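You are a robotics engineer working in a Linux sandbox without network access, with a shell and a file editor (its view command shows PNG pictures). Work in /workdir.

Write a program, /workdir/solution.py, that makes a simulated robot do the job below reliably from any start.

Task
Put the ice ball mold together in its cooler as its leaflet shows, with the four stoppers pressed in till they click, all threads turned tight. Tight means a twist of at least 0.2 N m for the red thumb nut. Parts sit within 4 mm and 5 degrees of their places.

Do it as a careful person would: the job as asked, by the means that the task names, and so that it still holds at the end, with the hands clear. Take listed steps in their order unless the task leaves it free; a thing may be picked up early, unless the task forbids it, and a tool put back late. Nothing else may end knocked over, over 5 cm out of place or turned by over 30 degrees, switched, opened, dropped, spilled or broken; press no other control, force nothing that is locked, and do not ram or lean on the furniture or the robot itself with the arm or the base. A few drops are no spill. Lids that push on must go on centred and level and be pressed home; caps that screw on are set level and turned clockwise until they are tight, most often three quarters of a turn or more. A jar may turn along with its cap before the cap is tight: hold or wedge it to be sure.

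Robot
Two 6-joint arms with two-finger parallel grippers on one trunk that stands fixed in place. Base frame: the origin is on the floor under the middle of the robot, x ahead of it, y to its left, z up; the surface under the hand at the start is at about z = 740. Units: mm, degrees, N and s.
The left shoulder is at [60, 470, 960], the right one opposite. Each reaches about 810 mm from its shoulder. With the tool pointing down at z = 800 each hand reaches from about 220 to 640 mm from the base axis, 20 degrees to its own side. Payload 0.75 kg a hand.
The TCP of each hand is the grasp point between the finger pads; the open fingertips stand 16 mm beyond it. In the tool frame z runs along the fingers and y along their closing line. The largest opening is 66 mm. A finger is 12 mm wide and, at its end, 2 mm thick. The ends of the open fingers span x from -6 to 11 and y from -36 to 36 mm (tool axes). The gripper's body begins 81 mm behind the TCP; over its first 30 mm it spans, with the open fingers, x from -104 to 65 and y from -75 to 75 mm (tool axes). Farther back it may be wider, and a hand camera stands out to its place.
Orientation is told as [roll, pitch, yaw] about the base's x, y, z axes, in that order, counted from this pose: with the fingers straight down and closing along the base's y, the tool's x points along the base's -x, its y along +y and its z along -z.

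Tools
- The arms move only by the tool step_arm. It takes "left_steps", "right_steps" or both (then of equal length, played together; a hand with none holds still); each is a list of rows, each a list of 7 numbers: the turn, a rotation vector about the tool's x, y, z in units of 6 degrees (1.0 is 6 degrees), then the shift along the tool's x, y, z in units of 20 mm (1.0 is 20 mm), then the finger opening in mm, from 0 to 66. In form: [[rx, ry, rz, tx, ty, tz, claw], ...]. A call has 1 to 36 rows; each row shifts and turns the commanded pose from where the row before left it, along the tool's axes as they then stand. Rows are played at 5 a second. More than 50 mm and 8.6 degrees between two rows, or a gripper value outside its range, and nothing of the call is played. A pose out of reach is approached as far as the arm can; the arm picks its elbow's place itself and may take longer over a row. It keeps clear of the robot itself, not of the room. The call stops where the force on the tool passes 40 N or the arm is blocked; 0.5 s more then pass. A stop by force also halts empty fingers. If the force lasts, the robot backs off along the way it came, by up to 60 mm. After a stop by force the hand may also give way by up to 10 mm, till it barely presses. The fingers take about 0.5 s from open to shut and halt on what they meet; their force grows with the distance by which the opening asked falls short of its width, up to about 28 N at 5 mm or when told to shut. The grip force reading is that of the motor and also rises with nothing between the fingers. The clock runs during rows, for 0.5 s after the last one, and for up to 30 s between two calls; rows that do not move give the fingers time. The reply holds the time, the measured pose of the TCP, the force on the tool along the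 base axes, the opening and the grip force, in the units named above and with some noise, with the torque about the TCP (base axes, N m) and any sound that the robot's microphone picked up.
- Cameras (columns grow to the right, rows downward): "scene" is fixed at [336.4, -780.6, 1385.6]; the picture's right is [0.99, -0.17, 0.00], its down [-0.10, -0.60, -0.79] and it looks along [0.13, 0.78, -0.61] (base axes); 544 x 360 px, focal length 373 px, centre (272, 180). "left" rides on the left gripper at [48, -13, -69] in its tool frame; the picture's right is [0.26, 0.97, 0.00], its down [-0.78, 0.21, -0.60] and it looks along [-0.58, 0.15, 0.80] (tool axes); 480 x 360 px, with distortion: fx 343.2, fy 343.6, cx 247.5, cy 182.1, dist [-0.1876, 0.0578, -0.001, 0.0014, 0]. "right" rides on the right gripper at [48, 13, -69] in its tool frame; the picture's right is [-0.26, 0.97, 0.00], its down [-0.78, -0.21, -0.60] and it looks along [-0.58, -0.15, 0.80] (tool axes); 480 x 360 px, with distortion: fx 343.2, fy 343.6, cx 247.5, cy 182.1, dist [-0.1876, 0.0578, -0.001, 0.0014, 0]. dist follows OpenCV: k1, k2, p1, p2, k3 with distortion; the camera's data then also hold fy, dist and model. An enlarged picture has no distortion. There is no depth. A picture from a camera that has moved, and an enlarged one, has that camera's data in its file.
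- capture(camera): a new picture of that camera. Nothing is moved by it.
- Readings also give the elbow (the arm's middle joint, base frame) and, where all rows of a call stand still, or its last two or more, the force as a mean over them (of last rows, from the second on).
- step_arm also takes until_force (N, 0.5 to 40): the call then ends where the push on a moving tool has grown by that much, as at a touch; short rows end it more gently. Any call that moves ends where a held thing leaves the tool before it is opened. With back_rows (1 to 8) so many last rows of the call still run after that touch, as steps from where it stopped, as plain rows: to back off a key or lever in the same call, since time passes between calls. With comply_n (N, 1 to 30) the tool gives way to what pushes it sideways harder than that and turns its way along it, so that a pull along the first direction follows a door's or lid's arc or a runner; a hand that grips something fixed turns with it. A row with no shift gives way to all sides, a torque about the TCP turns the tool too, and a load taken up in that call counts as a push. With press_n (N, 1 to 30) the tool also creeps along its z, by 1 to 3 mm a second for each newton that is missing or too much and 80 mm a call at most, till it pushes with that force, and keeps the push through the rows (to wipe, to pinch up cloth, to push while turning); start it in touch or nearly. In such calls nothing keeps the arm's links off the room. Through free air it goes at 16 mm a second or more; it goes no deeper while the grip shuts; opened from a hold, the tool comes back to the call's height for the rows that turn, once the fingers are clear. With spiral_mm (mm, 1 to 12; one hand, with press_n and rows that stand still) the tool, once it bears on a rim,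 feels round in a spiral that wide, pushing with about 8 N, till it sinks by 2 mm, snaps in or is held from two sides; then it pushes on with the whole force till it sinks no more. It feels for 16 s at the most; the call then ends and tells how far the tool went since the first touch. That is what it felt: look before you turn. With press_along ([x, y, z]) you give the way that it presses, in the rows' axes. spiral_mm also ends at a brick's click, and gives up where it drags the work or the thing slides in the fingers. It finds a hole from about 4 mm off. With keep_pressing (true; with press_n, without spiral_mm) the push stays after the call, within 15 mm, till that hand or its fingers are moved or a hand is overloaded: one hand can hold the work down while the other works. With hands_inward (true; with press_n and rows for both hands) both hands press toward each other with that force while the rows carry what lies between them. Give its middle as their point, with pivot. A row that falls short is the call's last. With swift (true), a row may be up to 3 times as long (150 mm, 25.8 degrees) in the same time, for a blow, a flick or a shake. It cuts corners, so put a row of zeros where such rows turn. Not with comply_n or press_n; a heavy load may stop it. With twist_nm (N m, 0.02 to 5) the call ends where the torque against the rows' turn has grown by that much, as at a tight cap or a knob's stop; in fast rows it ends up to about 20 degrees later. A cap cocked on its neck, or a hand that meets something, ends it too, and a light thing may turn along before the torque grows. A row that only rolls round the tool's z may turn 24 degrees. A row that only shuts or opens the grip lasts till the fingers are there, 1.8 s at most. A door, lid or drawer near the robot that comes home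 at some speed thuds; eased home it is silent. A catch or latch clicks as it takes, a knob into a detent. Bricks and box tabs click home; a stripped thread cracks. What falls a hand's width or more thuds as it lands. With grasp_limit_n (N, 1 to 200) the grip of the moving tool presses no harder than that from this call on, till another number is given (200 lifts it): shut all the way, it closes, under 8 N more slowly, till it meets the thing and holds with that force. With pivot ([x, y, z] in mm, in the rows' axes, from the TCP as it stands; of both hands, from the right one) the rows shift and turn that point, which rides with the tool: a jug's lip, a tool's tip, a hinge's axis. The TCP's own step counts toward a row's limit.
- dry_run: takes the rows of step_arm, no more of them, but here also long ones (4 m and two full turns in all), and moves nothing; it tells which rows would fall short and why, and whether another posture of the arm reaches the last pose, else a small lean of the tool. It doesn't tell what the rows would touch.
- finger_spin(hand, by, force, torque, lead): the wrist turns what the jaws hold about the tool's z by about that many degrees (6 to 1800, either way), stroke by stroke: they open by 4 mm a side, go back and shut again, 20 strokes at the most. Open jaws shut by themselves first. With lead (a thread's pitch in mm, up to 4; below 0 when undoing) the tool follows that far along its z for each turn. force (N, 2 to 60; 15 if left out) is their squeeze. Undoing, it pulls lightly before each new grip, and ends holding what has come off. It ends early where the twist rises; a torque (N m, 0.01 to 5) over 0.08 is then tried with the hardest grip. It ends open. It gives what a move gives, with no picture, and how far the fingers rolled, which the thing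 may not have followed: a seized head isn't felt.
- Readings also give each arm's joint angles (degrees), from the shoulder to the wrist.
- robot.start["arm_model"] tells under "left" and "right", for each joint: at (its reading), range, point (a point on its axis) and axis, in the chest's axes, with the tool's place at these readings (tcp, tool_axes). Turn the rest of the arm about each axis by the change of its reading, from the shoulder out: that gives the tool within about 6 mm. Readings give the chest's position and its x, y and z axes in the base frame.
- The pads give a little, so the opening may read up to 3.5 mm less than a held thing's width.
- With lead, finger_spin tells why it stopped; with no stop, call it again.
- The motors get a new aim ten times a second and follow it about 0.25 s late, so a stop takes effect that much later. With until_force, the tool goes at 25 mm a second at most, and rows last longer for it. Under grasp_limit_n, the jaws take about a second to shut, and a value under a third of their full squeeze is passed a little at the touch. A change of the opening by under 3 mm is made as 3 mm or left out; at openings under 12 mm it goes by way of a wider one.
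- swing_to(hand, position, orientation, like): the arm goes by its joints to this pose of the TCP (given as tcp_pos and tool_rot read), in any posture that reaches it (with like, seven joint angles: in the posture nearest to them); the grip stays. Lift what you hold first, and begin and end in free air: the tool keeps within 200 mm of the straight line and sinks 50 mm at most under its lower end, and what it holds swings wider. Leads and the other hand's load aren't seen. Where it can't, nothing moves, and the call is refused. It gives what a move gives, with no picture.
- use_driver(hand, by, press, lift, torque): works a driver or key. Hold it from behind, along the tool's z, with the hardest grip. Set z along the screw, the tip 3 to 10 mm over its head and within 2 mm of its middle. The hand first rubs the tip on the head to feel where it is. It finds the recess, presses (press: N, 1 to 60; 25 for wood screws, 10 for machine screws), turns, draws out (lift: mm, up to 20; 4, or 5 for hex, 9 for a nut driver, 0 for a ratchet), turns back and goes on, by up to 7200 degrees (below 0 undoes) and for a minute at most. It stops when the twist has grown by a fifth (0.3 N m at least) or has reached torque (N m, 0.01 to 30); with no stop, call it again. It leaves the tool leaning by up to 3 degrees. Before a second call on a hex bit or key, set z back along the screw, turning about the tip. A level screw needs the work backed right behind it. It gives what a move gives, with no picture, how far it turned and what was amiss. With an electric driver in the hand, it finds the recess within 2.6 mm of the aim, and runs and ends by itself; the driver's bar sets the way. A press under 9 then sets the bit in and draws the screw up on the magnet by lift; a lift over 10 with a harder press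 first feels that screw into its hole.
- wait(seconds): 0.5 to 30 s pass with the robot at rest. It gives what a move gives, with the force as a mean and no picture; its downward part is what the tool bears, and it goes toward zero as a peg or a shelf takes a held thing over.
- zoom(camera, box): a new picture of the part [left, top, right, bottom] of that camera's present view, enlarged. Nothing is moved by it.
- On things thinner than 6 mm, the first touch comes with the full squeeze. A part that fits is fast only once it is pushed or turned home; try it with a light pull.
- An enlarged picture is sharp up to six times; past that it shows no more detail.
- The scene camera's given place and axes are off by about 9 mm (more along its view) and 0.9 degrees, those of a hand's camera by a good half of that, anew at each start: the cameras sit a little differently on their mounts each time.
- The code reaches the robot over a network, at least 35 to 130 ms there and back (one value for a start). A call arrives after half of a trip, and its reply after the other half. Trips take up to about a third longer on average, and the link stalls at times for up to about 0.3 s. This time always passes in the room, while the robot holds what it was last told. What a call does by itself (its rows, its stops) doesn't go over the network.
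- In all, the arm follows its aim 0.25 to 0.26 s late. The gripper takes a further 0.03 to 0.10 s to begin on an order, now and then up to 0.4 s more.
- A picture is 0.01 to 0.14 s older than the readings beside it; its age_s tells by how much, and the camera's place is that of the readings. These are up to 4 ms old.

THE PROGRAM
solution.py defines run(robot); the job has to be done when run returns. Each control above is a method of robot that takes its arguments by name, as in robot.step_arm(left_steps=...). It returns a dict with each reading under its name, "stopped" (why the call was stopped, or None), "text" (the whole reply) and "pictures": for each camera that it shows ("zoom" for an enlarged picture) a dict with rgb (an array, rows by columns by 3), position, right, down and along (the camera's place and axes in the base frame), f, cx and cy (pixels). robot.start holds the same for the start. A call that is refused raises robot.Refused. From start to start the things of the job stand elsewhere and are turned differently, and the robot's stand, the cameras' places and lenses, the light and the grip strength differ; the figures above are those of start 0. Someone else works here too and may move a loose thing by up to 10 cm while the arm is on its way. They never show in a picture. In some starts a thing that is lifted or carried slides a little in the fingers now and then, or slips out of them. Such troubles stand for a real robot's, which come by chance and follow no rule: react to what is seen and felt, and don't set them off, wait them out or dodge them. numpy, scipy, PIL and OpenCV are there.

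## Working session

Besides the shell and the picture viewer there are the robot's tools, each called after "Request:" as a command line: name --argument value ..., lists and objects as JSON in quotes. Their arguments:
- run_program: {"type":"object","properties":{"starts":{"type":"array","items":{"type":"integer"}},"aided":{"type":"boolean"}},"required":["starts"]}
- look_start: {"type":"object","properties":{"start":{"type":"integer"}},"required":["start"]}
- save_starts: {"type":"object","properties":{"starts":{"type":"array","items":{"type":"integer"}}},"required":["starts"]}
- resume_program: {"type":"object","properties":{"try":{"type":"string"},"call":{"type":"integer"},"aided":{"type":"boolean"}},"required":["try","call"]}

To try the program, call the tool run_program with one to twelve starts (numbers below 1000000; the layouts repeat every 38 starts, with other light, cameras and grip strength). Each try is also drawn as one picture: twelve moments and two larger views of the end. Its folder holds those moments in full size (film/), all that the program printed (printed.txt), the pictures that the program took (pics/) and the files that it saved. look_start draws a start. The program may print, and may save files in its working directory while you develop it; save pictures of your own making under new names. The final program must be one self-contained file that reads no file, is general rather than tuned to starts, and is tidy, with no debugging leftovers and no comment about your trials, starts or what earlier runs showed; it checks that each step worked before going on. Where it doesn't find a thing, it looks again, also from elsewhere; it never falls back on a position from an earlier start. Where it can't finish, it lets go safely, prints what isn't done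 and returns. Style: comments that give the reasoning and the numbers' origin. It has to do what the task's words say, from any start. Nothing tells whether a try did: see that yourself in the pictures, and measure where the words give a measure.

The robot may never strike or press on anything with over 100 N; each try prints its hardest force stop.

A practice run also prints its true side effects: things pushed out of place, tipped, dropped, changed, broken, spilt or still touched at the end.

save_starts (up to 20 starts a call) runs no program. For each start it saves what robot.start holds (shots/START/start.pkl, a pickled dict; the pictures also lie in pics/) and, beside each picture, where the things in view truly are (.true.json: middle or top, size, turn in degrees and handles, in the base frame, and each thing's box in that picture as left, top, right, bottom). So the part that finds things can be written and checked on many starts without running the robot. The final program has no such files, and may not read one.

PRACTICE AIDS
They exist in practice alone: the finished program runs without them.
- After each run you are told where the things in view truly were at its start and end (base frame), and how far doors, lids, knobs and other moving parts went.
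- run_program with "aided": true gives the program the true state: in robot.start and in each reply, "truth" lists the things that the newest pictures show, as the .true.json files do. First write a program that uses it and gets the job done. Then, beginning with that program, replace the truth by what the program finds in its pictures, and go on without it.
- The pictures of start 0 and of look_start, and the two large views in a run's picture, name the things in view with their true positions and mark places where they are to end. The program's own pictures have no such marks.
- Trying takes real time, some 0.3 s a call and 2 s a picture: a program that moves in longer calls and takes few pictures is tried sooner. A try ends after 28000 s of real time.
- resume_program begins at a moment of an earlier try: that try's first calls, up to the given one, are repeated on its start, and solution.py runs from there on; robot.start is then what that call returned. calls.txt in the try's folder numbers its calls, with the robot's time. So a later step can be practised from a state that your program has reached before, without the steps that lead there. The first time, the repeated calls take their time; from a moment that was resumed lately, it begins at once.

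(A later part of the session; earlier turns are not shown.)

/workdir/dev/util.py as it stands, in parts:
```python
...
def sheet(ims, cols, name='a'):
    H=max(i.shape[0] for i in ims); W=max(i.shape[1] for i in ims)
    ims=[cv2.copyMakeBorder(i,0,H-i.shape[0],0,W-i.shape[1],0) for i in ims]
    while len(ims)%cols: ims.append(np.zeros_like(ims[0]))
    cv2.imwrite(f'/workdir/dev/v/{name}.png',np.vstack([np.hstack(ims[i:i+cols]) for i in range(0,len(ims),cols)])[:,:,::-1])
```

View /workdir/dev/v/a.png

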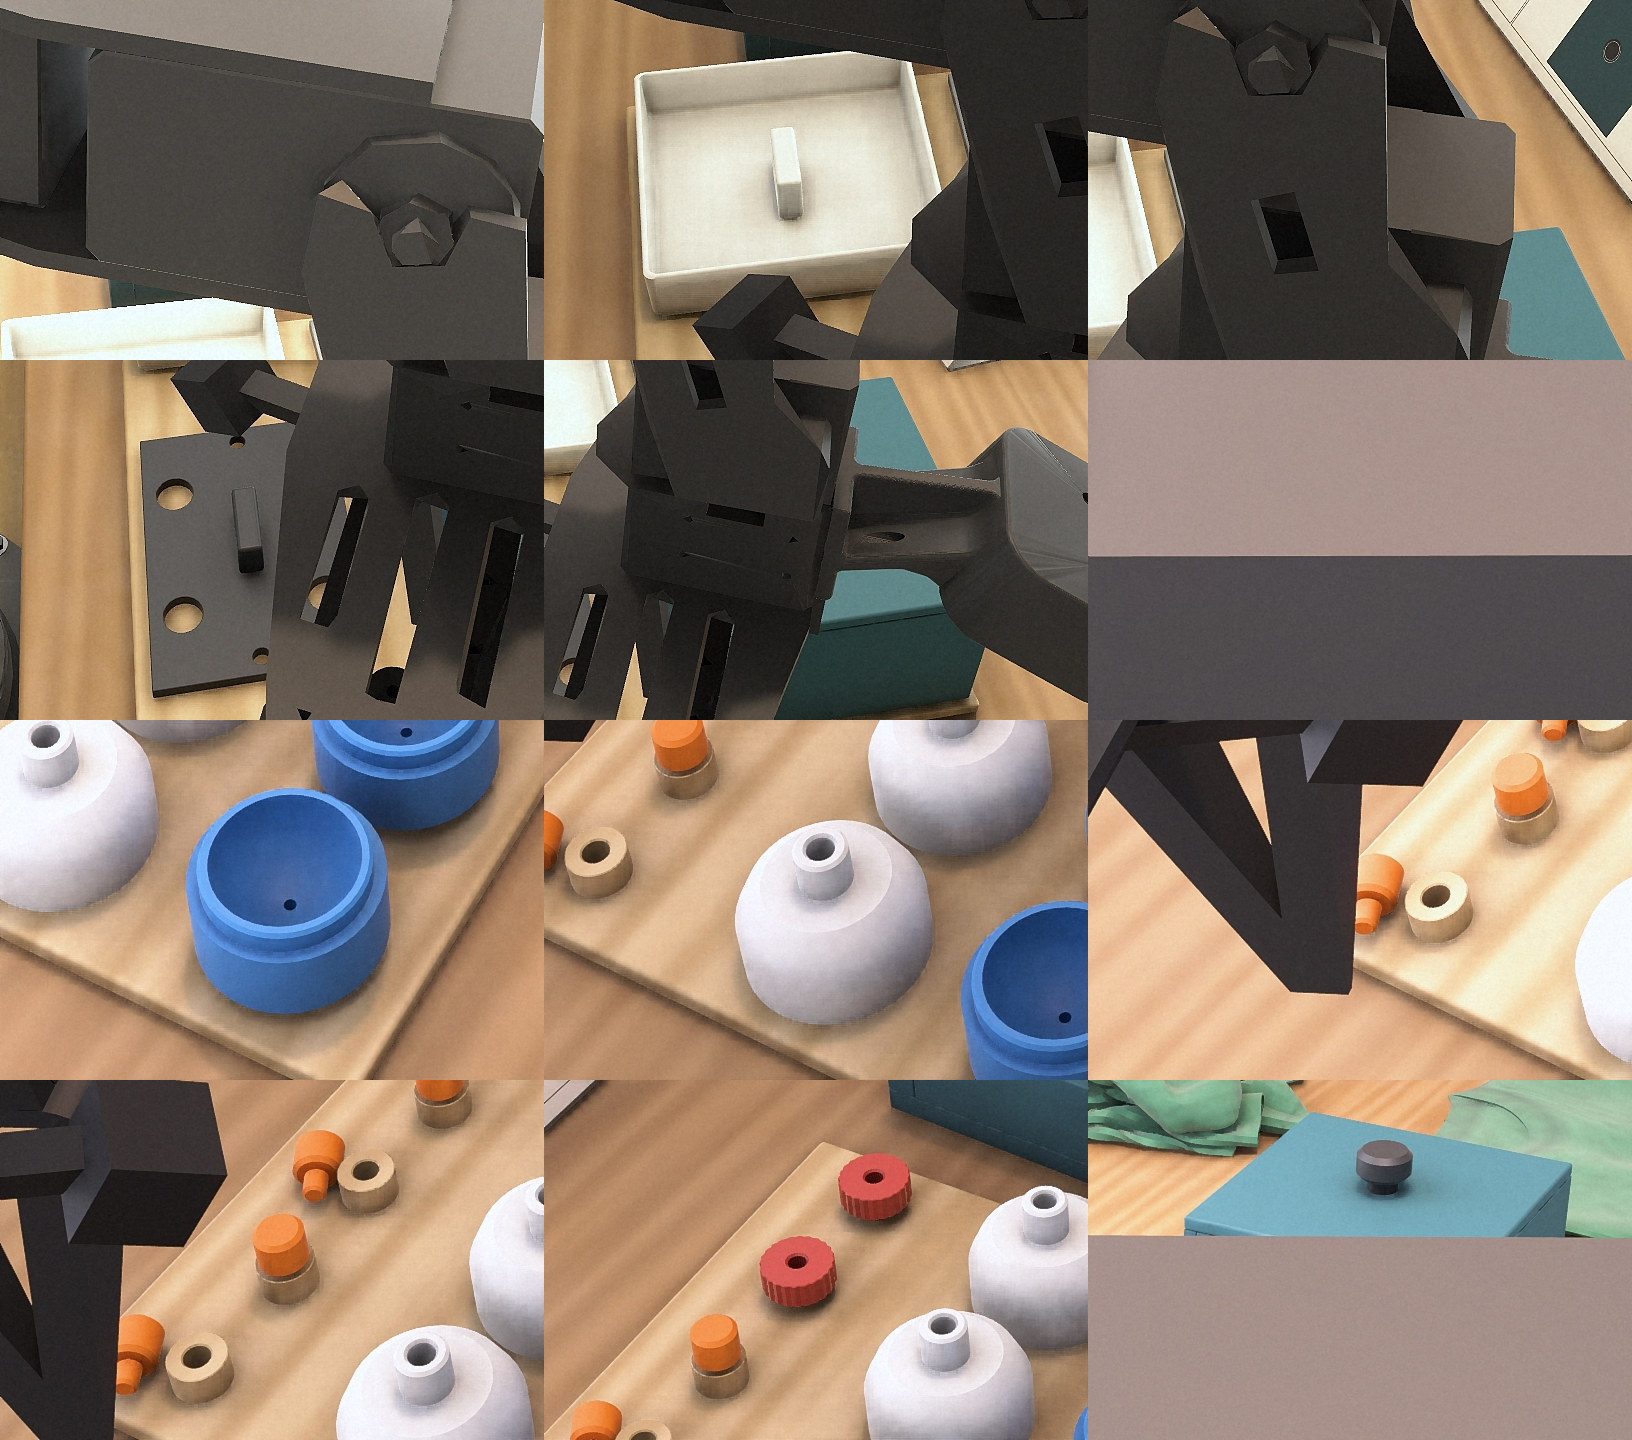

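View /workdir/dev/v/b.png

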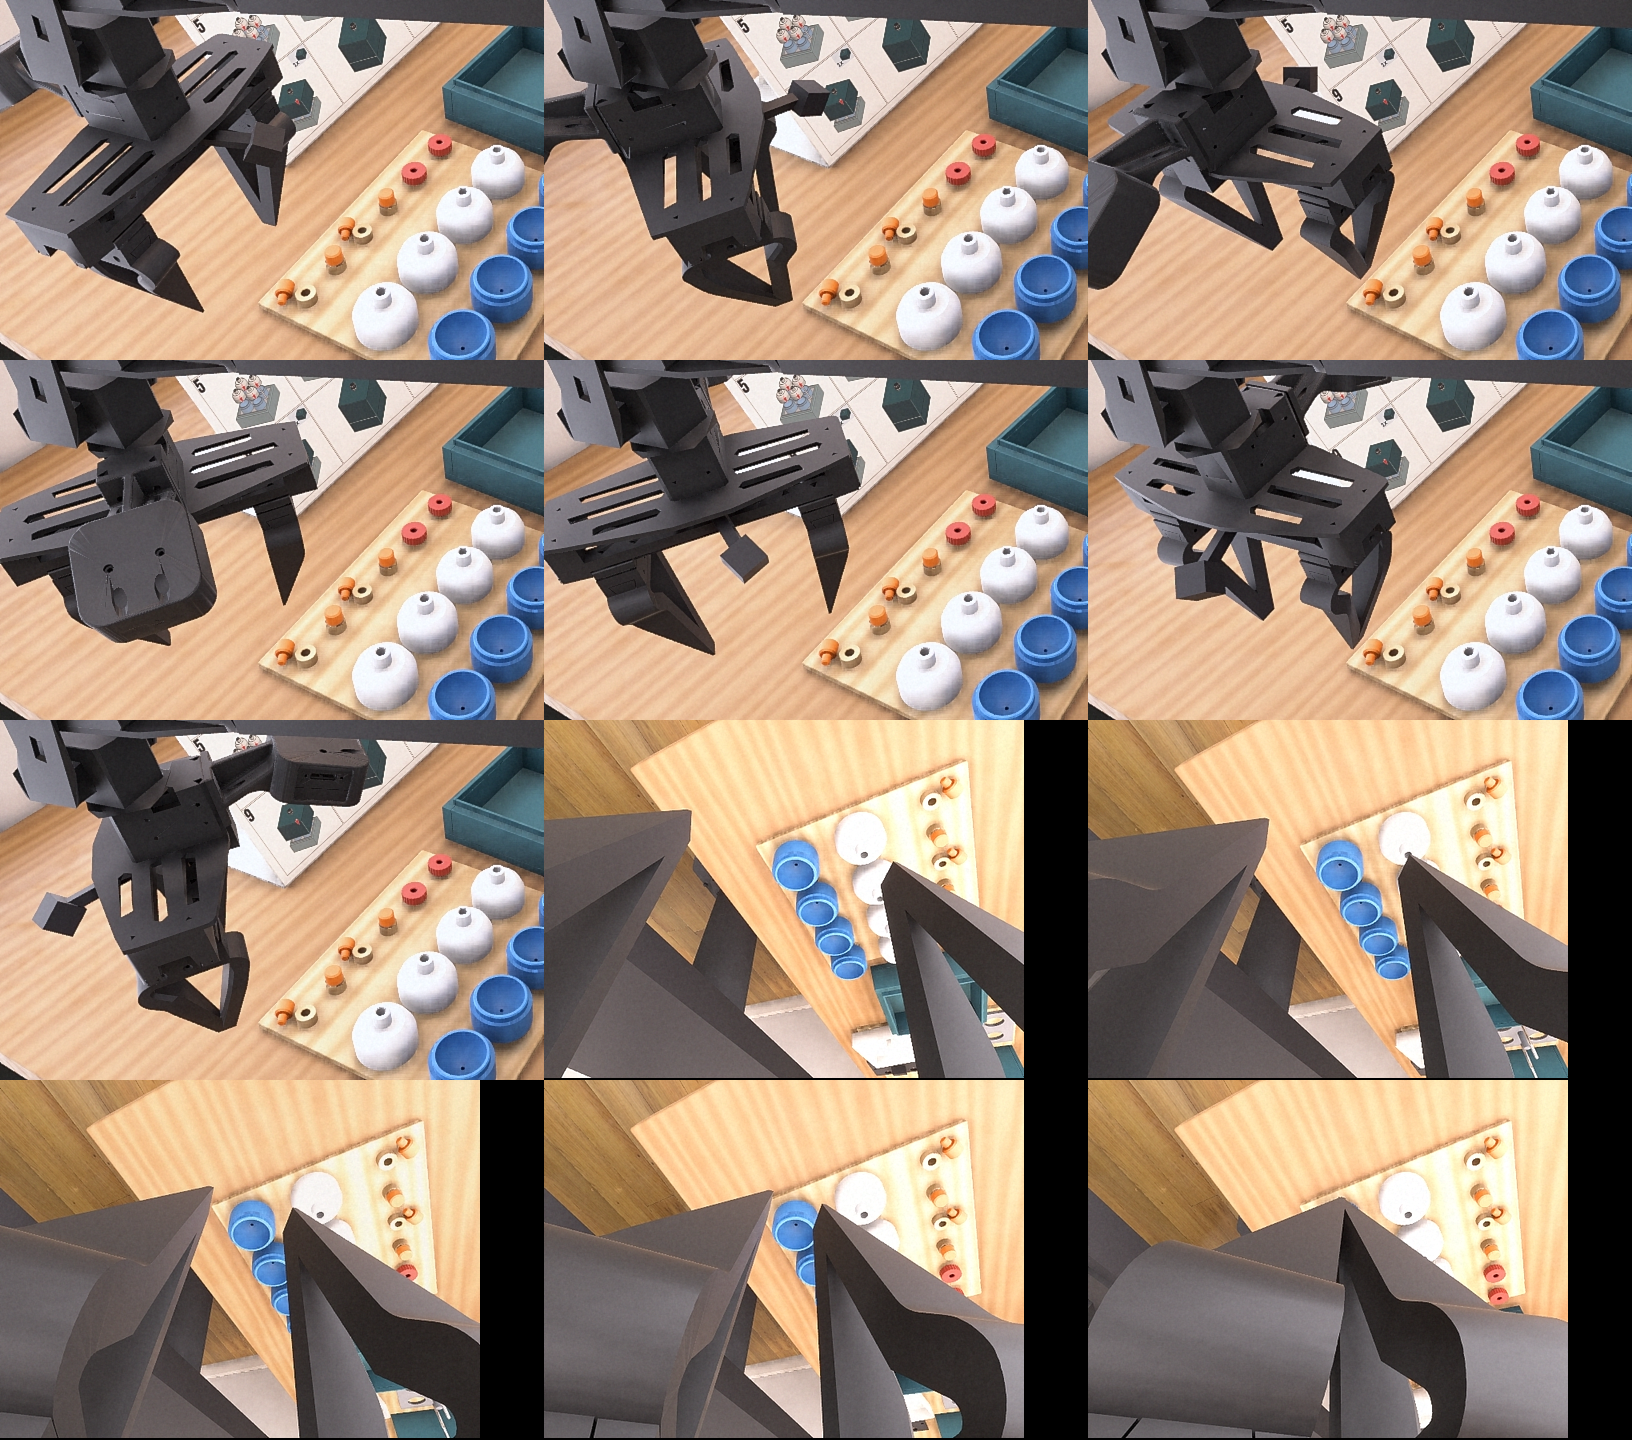

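```bash
mkdir -p /workdir/dev/src && cd /workdir/dev && cat > src/10_geom.py <<'EOF'
import cv2
import numpy as np
from scipy.spatial.transform import Rotation

# ----------------------------------------------------------------------------
# Poses. All are 4x4 matrices; lengths are in mm and angles in degrees.
# ----------------------------------------------------------------------------

RAD = np.pi / 180
UP = np.array([0.0, 0.0, 1.0])
norm = np.linalg.norm


def pose(position=(0, 0, 0), rotvec=(0, 0, 0)):
    T = np.eye(4)
    T[:3, :3] = cv2.Rodrigues(np.asarray(rotvec, float) * RAD)[0]
    T[:3, 3] = position
    return T


def frame(x, y, z, origin=(0, 0, 0)):
    T = np.eye(4)
    T[:3] = np.column_stack([x, y, z, origin])
    return T


def rot_x(angle):
    return pose(rotvec=(angle, 0, 0))


def rot_y(angle):
    return pose(rotvec=(0, angle, 0))


def rot_z(angle):
    return pose(rotvec=(0, 0, angle))


def inv(T):
    out = np.eye(4)
    out[:3, :3] = T[:3, :3].T
    out[:3, 3] = -T[:3, :3].T @ T[:3, 3]
    return out


def apply(T, points):
    return np.asarray(points, float) @ T[:3, :3].T + T[:3, 3]


def rotvec_of(T):
    return Rotation.from_matrix(T[:3, :3]).as_rotvec() / RAD


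def nudged(T, step):
    """T shifted by step[:3] and turned about its own origin by step[3:], in outer axes."""
    out = pose(rotvec=step[3:]) @ T
    out[:3, 3] = T[:3, 3] + step[:3]
    return out


def difference(A, B):
    """The step for which nudged(B, step) is A."""
    return np.concatenate([A[:3, 3] - B[:3, 3], rotvec_of(A @ inv(B))])


def raised(T, height):
    return pose((0, 0, height)) @ T


def unit(v):
    return v / np.maximum(norm(v, axis=-1, keepdims=True), 1e-9)


def wrap(angle, period=360.0):
    return (angle + period / 2) % period - period / 2


def heading(v):
    return np.arctan2(v[1], v[0]) / RAD


def lean_of(T):
    """The angle between a pose's z axis and the vertical."""
    return np.arccos(np.clip(T[2, 2], -1, 1)) / RAD


EOF
cat > src/20_kin.py <<'EOF'
# ----------------------------------------------------------------------------
# The arm. Lengths and ranges are those of robot.start["arm_model"]; the left
# arm's waist and roll joints count the other way round.
# ----------------------------------------------------------------------------

SIDE = {"left": 1, "right": -1}
SHOULDER = {hand: np.array([60.0, 470.0 * s, 960.0]) for hand, s in SIDE.items()}
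UPPER_ARM, ELBOW_CRANK, FOREARM, WRIST_TO_TCP = 305.85, 11.23, 300.0, 199.8
JOINT_LOW = np.array([-175.0, -104.0, 2.0, -175.0, -105.0, -175.0])
JOINT_HIGH = np.array([175.0, 70.0, 178.0, 175.0, 126.0, 175.0])
JOINT_AXIS = (2, 1, 1, 0, 1, 0)
FINGERS_DOWN = rot_y(180)
LINKS = (np.eye(4), rot_y(ELBOW_CRANK - 90), pose((UPPER_ARM, 0, 0), (0, -ELBOW_CRANK, 0)),
         pose((FOREARM, 0, 0)), np.eye(4), np.eye(4))
FLANGE = pose((WRIST_TO_TCP, 0, 0), (0, 90, 0))


def forward(hand, q):
    """The tool's pose and its Jacobian (mm and degrees for each degree of a joint)."""
    T = pose(SHOULDER[hand])
    axes, points = np.zeros((6, 3)), np.zeros((6, 3))
    for j, (link, axis) in enumerate(zip(LINKS, JOINT_AXIS)):
        T = T @ link @ pose(rotvec=np.eye(3)[axis] * q[j])
        axes[j], points[j] = T[:3, axis], T[:3, 3]
    T = T @ FLANGE
    return T, np.vstack([np.cross(axes, T[:3, 3] - points).T * RAD, axes.T])


def wrist_of(hand, T):
    """From the shoulder to the point where the three wrist axes meet."""
    return T[:3, 3] - WRIST_TO_TCP * T[:3, 2] - SHOULDER[hand]


def inverse(hand, T):
    """Joint angles with the elbow up and the wrist bent down; a stretched arm if too far."""
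    w = wrist_of(hand, T)
    d = min(norm(w), UPPER_ARM + FOREARM - 1e-6)
    bend = np.arccos((d * d - UPPER_ARM ** 2 - FOREARM ** 2) / (2 * UPPER_ARM * FOREARM))
    rise = np.arctan2(w[2], norm(w[:2])) + np.arcsin(FOREARM * np.sin(bend) / d)
    q = [heading(w), 90 - rise / RAD - ELBOW_CRANK, bend / RAD + ELBOW_CRANK]
    W = inv(rot_z(q[0]) @ rot_y(q[1] + q[2] - 90)) @ T @ inv(FLANGE)
    return np.array(q + [np.arctan2(W[1, 0], -W[2, 0]) / RAD,
                         np.arccos(np.clip(W[0, 0], -1, 1)) / RAD,
                         np.arctan2(W[0, 1], W[0, 2]) / RAD])


def tool_pose(position, azimuth, lean=0.0, roll=0.0):
    """Fingers down, their tips leaning toward the azimuth, then rolled about their own axis."""
    return pose(position) @ rot_z(azimuth) @ rot_y(-lean) @ FINGERS_DOWN @ rot_z(roll)


def bearing(hand, position):
    return heading(np.asarray(position)[:2] - SHOULDER[hand][:2])


EOF
cat > exp_common.py <<'EOF'
import pickle, time
np.set_printoptions(precision=2, suppress=True, linewidth=200)
def read_pose(r,h):
    T=np.eye(4); T[:3,:3]=Rotation.from_euler('xyz',r[h+'_tool_rot'],degrees=True).as_matrix(); T=T@FINGERS_DOWN; T[:3,3]=r[h+'_tcp_pos']; return T
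def read_q(r,h):
    q=np.delete(np.array(r[h+'_joint angles']),2); s=-SIDE[h]; return q*[s,1,1,s,1,s]
def cam_pose(p): 
    T=frame(p['right'],p['down'],p['along'],p['position']); T[:3,:3]=Rotation.from_matrix(T[:3,:3]).as_matrix(); return T
def mount0(h):
    s=SIDE[h]; a=unit(np.array([-0.5765,0.153*s,0.8026])); r=unit(np.array([0.2563*s,0.9666,0])); r=unit(r-a*(a@r)); return frame(r,np.cross(a,r),a,(48.4,-12.3*s,-70.05))
class A0:
    def __init__(s,robot,h):
        s.robot=robot; s.h=h; s.r=robot.start; s.cmd=read_pose(s.r,h); s.gap=66
    def path(s,poses,**kw):
        rows=[]
        for T in poses:
            d=difference(T,s.cmd); n=max(1,int(np.ceil(max(norm(d[:3])/40,norm(d[3:])/8)))); S=s.cmd
            for i in range(1,n+1):
                N=nudged(S,d*i/n); D=inv(s.cmd)@N; rows.append([*map(float,rotvec_of(D)/6),*map(float,D[:3,3]/20),s.gap]); s.cmd=N
        rows+=[[0,0,0,0,0,0,s.gap]]*kw.pop('rest',2)
        for i in range(0,len(rows),36):
            s.r=s.robot.step_arm(**{s.h+'_steps':rows[i:i+36]},**kw)
            if s.r['stopped']: print('STOP',s.r['stopped']); break
        return s.r
    def go(s,T,**kw):
        a=inverse(s.h,s.cmd); b=inverse(s.h,T); n=int(np.ceil(np.abs(b-a).max()/6))+1
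        return s.path([forward(s.h,a+(b-a)*i/n)[0] for i in range(1,n+1)],**kw)
EOF
cat src/10_geom.py src/20_kin.py exp_common.py > lib0.py; python3 -c "
from lib0 import *
M={'left':[],'right':[]}
for s in range(40):
    d=pickle.load(open(f'../shots/{s}/start.pkl','rb'))
    for h in SIDE:
        q=np.delete(np.array(d['arm_model'][h]['at']),2)*[-SIDE[h],1,1,-SIDE[h],1,-SIDE[h]]
        T,J=forward(h,q)
        if s<2: print(h,difference(T,read_pose(d,h)), inverse(h,T)-q)
        M[h].append(np.r_[difference(inv(T)@cam_pose(d['pictures'][h]),mount0(h)),difference(inv(T)@read_pose(d,h),np.eye(4))])
for h in SIDE: print(np.median(M[h],0), np.std(M[h],0))
"
cat lib0.py > ../solution.py; cat >> ../solution.py <<'EOF'
def run(robot):
    T=robot.start['truth']; rng=np.random.default_rng(1); out=[]
    arms={h:A0(robot,h) for h in SIDE}
    def park(h): arms[h].go(tool_pose((330,SIDE[h]*480,1080),0))
    park('right')
    for h in SIDE:
        a=arms[h]
        names=('cooler','dome','cup') if h=='left' else ('cooler','pan','carrier','plate')
        k=0
        while k<60:
            nm=names[rng.integers(len(names))]
            c=[t for t in T if t['name'].endswith(nm)]; c=np.array(c[rng.integers(len(c))]['centre'])
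            if k%6==0: roll=rng.uniform(-170,170)
            R=tool_pose((0,0,0),bearing(h,c)+rng.uniform(-50,50),rng.uniform(-25,45),roll+rng.uniform(-20,20))
            C=R@mount0(h)
            P=R.copy(); P[:3,3]=c-C[:3,3]-rng.uniform(230,380)*unit(C[:3,2]-0.2*C[:3,1])
            q=inverse(h,P)
            pts=apply(P,[(0,0,16),(-110,0,-80),(65,0,-60),(0,100,-81),(0,-100,-81)])
            if norm(wrist_of(h,P))>598 or (q<JOINT_LOW+5).any() or (q>JOINT_HIGH-5).any() or abs(q[3])>70 or q[4]<20 or pts[:,2].min()<(860 if h=='left' else 905) or pts[:,0].max()>600: 
                if rng.random()<0.02: roll=rng.uniform(-170,170)
                continue
            r=a.go(P,rest=4)
            z=robot.zoom(camera=h,box=[0,0,480,360])
            out.append((h,a.cmd,r,z)); k+=1
        park(h)
    sc=robot.start['pictures']['scene']; zs=[]
    for t in T+[{'centre':np.array([t for t in T if 'dome' in t['name']][-1]['centre'])+[80,20,-20],'size':[70],'name':'nuts'}]:
        x=apply(inv(cam_pose(sc)),t['centre']); u,v=sc['f']*x[:2]/x[2]+[sc['cx'],sc['cy']]
        hh=max(30,sc['f']*max(t['size'])*0.7/x[2]); hw=hh*544/360; u=np.clip(u,hw,544-hw); v=np.clip(v,hh,360-hh)
        zs.append((t['name'],robot.zoom(camera='scene',box=[float(u-hw),float(v-hh),float(u+hw),float(v+hh)])))
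    pickle.dump((robot.start,out,zs),open('data.pkl','wb'))
EOF
```

```text
left [-0.08  0.01  0.02  0.02  0.07  0.  ] [ 0.  0.  0.  0. -0.  0.]
right [0.02 0.07 0.01 0.   0.   0.06] [-0. -0.  0. -0. -0. -0.]
left [-0.1   0.17 -0.35  0.02  0.02 -0.07] [ 0. -0.  0.  0. -0.  0.]
right [-0.06 -0.04 -0.18 -0.01  0.08  0.04] [ 0.  0.  0. -0.  0.  0.]
[ 0.13 -0.06  0.05  0.02 -0.05 -0.04 -0.03  0.02 -0.06  0.01 -0.04 -0.07] [0.24 0.12 0.29 0.05 0.05 0.06 0.13 0.12 0.13 0.03 0.02 0.03]
[-0.16 -0.03 -0.03  0.   -0.05  0.01 -0.07  0.01 -0.09 -0.01 -0.05  0.05] [0.32 0.18 0.29 0.05 0.06 0.06 0.1  0.12 0.11 0.03 0.03 0.03]
```

Request:
run_program --starts '[1,34,0,8]' --aided true

```text
start 1: the program ran to its end; ended at 694 s after 286 calls; force stops 0; side effects: none; picture: runs/007_start1/film.png
truly, at the start (base frame, mm): mold cooler middle [427.0, 87.0, 768.0], turned -89.0 degrees; water pan middle [386.0, -117.0, 763.0], turned -89.0 degrees; mold carrier middle [550.0, -114.0, 789.0], turned -89.0 degrees; blue mold cup middle [388.0, 430.0, 766.0], turned -89.0 degrees; white mold dome middle [468.0, 431.0, 770.0], turned -89.0 degrees; blue mold cup middle [389.0, 363.0, 766.0], turned -89.0 degrees; white mold dome middle [469.0, 364.0, 770.0], turned -89.0 degrees; blue mold cup middle [390.0, 296.0, 766.0], turned -89.0 degrees; white mold dome middle [470.0, 297.0, 770.0], turned -89.0 degrees; blue mold cup middle [392.0, 229.0, 766.0], turned -89.0 degrees; white mold dome middle [472.0, 230.0, 770.0], turned -89.0 degrees; clamp plate middle [369.0, -307.0, 761.0], turned -89.0 degrees; cooler hood middle [541.0, -304.0, 808.0], turned -89.0 degrees; orange stopper middle [548.0, 444.0, 761.0], turned -89.0 degrees; orange stopper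 middle [549.0, 402.0, 761.0], turned -89.0 degrees; orange stopper middle [549.0, 360.0, 761.0], turned -89.0 degrees
truly, at the end (base frame, mm): mold cooler middle [427.0, 87.0, 768.0], turned -89.0 degrees; water pan middle [386.0, -117.0, 763.0], turned -89.0 degrees; mold carrier middle [550.0, -114.0, 789.0], turned -89.0 degrees; blue mold cup middle [388.0, 430.0, 766.0], turned -89.0 degrees; white mold dome middle [468.0, 431.0, 770.0], turned -89.0 degrees; blue mold cup middle [389.0, 363.0, 766.0], turned -89.0 degrees; white mold dome middle [469.0, 364.0, 770.0], turned -89.0 degrees; blue mold cup middle [390.0, 296.0, 766.0], turned -89.0 degrees; white mold dome middle [470.0, 297.0, 770.0], turned -89.0 degrees; blue mold cup middle [392.0, 229.0, 766.0], turned -89.0 degrees; white mold dome middle [472.0, 230.0, 770.0], turned -89.0 degrees; clamp plate middle [369.0, -307.0, 761.0], turned -89.0 degrees; cooler hood middle [541.0, -304.0, 808.0], turned -89.0 degrees; orange stopper middle [548.0, 444.0, 761.0], turned -89.0 degrees; orange stopper middle [549.0, 402.0, 761.0], turned -89.0 degrees; orange stopper middle [549.0, 360.0, 761.0], turned -89.0 degrees

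start 34: the program ran to its end; ended at 587 s after 273 calls; force stops 0; side effects: none; picture: runs/007_start34/film.png
truly, at the start (base frame, mm): mold cooler middle [473.0, -28.0, 768.0], turned -87.0 degrees; water pan middle [343.0, -248.0, 763.0], turned 88.0 degrees; mold carrier middle [563.0, -216.0, 789.0], turned -91.0 degrees; blue mold cup middle [365.0, 339.0, 766.0], turned -90.0 degrees; white mold dome middle [445.0, 338.0, 770.0], turned -90.0 degrees; blue mold cup middle [365.0, 272.0, 766.0], turned -90.0 degrees; white mold dome middle [445.0, 271.0, 770.0], turned -90.0 degrees; blue mold cup middle [365.0, 205.0, 766.0], turned -90.0 degrees; white mold dome middle [445.0, 204.0, 770.0], turned -90.0 degrees; blue mold cup middle [365.0, 138.0, 766.0], turned -90.0 degrees; white mold dome middle [445.0, 137.0, 770.0], turned -90.0 degrees; clamp plate middle [376.0, -404.0, 761.0], turned -91.0 degrees; cooler hood middle [548.0, -406.0, 808.0], turned -91.0 degrees; orange stopper middle [526.0, 350.0, 761.0], turned -90.0 degrees; orange stopper middle [525.0, 308.0, 761.0], turned -90.0 degrees; orange stopper middle [525.0, 266.0, 761.0], turned -90.0 degrees
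truly, at the end (base frame, mm): mold cooler middle [473.0, -28.0, 768.0], turned -87.0 degrees; water pan middle [343.0, -248.0, 763.0], turned 88.0 degrees; mold carrier middle [563.0, -216.0, 789.0], turned -91.0 degrees; blue mold cup middle [365.0, 339.0, 766.0], turned -90.0 degrees; white mold dome middle [445.0, 338.0, 770.0], turned -90.0 degrees; blue mold cup middle [365.0, 272.0, 766.0], turned -90.0 degrees; white mold dome middle [445.0, 271.0, 770.0], turned -90.0 degrees; blue mold cup middle [365.0, 205.0, 766.0], turned -90.0 degrees; white mold dome middle [445.0, 204.0, 770.0], turned -90.0 degrees; blue mold cup middle [365.0, 138.0, 766.0], turned -90.0 degrees; white mold dome middle [445.0, 137.0, 770.0], turned -90.0 degrees; clamp plate middle [376.0, -404.0, 761.0], turned -91.0 degrees; cooler hood middle [548.0, -406.0, 808.0], turned -91.0 degrees; orange stopper middle [526.0, 350.0, 761.0], turned -90.0 degrees; orange stopper middle [525.0, 308.0, 761.0], turned -90.0 degrees; orange stopper middle [525.0, 266.0, 761.0], turned -90.0 degrees

start 0: the program ran to its end; ended at 744 s after 292 calls; force stops 0; side effects: none; picture: runs/007_start0/film.png
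truly, at the start (base frame, mm): mold cooler middle [448.0, 29.0, 768.0], turned -91.0 degrees; water pan middle [373.0, -158.0, 763.0], turned -90.0 degrees; mold carrier middle [537.0, -159.0, 789.0], turned -90.0 degrees; blue mold cup middle [357.0, 392.0, 766.0], turned -92.0 degrees; white mold dome middle [437.0, 389.0, 770.0], turned -92.0 degrees; blue mold cup middle [355.0, 325.0, 766.0], turned -92.0 degrees; white mold dome middle [435.0, 322.0, 770.0], turned -92.0 degrees; blue mold cup middle [353.0, 258.0, 766.0], turned -92.0 degrees; white mold dome middle [433.0, 255.0, 770.0], turned -92.0 degrees; blue mold cup middle [353.0, 170.0, 766.0], turned 1.0 degrees; white mold dome middle [431.0, 188.0, 770.0], turned -92.0 degrees; clamp plate middle [351.0, -348.0, 761.0], turned -90.0 degrees; cooler hood middle [523.0, -349.0, 808.0], turned -90.0 degrees; orange stopper middle [527.0, 436.0, 748.0], turned 74.0 degrees; orange stopper middle [523.0, 383.0, 756.0], turned 177.0 degrees; orange stopper middle [515.0, 315.0, 761.0], turned -92.0 degrees
truly, at the end (base frame, mm): mold cooler middle [448.0, 29.0, 768.0], turned -91.0 degrees; water pan middle [373.0, -158.0, 763.0], turned -90.0 degrees; mold carrier middle [537.0, -159.0, 789.0], turned -90.0 degrees; blue mold cup middle [357.0, 392.0, 766.0], turned -92.0 degrees; white mold dome middle [437.0, 389.0, 770.0], turned -92.0 degrees; blue mold cup middle [355.0, 325.0, 766.0], turned -92.0 degrees; white mold dome middle [435.0, 322.0, 770.0], turned -92.0 degrees; blue mold cup middle [353.0, 258.0, 766.0], turned -92.0 degrees; white mold dome middle [433.0, 255.0, 770.0], turned -92.0 degrees; blue mold cup middle [353.0, 170.0, 766.0], turned 1.0 degrees; white mold dome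 middle [431.0, 188.0, 770.0], turned -92.0 degrees; clamp plate middle [351.0, -348.0, 761.0], turned -90.0 degrees; cooler hood middle [523.0, -349.0, 808.0], turned -90.0 degrees; orange stopper middle [527.0, 436.0, 748.0], turned 74.0 degrees; orange stopper middle [523.0, 383.0, 756.0], turned 177.0 degrees; orange stopper middle [515.0, 315.0, 761.0], turned -92.0 degrees

start 8: the program ran to its end; ended at 579 s after 269 calls; force stops 0; side effects: none; picture: runs/007_start8/film.png
truly, at the start (base frame, mm): mold cooler middle [461.0, -64.0, 768.0], turned -92.0 degrees; water pan middle [377.0, -256.0, 763.0], turned -92.0 degrees; mold carrier middle [537.0, -275.0, 789.0], turned -90.0 degrees; blue mold cup middle [386.0, 292.0, 766.0], turned -93.0 degrees; white mold dome middle [466.0, 288.0, 770.0], turned -93.0 degrees; blue mold cup middle [383.0, 225.0, 766.0], turned -93.0 degrees; white mold dome middle [463.0, 221.0, 770.0], turned -93.0 degrees; blue mold cup middle [380.0, 158.0, 766.0], turned -93.0 degrees; white mold dome middle [460.0, 154.0, 770.0], turned -93.0 degrees; blue mold cup middle [377.0, 91.0, 766.0], turned -93.0 degrees; white mold dome middle [457.0, 87.0, 770.0], turned -93.0 degrees; clamp plate middle [353.0, -465.0, 761.0], turned -90.0 degrees; cooler hood middle [525.0, -465.0, 808.0], turned -90.0 degrees; orange stopper middle [546.0, 296.0, 761.0], turned -93.0 degrees; orange stopper middle [544.0, 254.0, 761.0], turned -93.0 degrees; orange stopper middle [542.0, 213.0, 761.0], turned -93.0 degrees
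truly, at the end (base frame, mm): mold cooler middle [461.0, -64.0, 768.0], turned -92.0 degrees; water pan middle [377.0, -256.0, 763.0], turned -92.0 degrees; mold carrier middle [537.0, -275.0, 789.0], turned -90.0 degrees; blue mold cup middle [386.0, 292.0, 766.0], turned -93.0 degrees; white mold dome middle [466.0, 288.0, 770.0], turned -93.0 degrees; blue mold cup middle [383.0, 225.0, 766.0], turned -93.0 degrees; white mold dome middle [463.0, 221.0, 770.0], turned -93.0 degrees; blue mold cup middle [380.0, 158.0, 766.0], turned -93.0 degrees; white mold dome middle [460.0, 154.0, 770.0], turned -93.0 degrees; blue mold cup middle [377.0, 91.0, 766.0], turned -93.0 degrees; white mold dome middle [457.0, 87.0, 770.0], turned -93.0 degrees; clamp plate middle [353.0, -465.0, 761.0], turned -90.0 degrees; cooler hood middle [525.0, -465.0, 808.0], turned -90.0 degrees; orange stopper middle [546.0, 296.0, 761.0], turned -93.0 degrees; orange stopper middle [544.0, 254.0, 761.0], turned -93.0 degrees; orange stopper middle [542.0, 213.0, 761.0], turned -93.0 degrees
```

```bash
df -h /workdir | tail -1; du -sh /workdir/runs/*
```

```text
/dev/vda        252G  2.0G   80G   3% /
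776K	/workdir/runs/002_start1
12M	/workdir/runs/004_start10
7.1M	/workdir/runs/005_start1
33M	/workdir/runs/006_start0
33M	/workdir/runs/006_start22
110M	/workdir/runs/007_start0
107M	/workdir/runs/007_start1
111M	/workdir/runs/007_start34
110M	/workdir/runs/007_start8
```

```bash
cd /workdir/dev; python3 -c "
import pickle; from util import *
L=lambda s:pickle.load(open(f'../runs/007_start{s}/data.pkl','rb'))
g=lambda d,i:d[i][-1]['pictures']['zoom']['rgb']
_,o,a=L(0); _,o2,b=L(34)
sheet([g(a,0),g(a,2),g(a,11),g(a,12),g(b,0),g(b,2)],3,'a')
"
```

```text
(no output)
```

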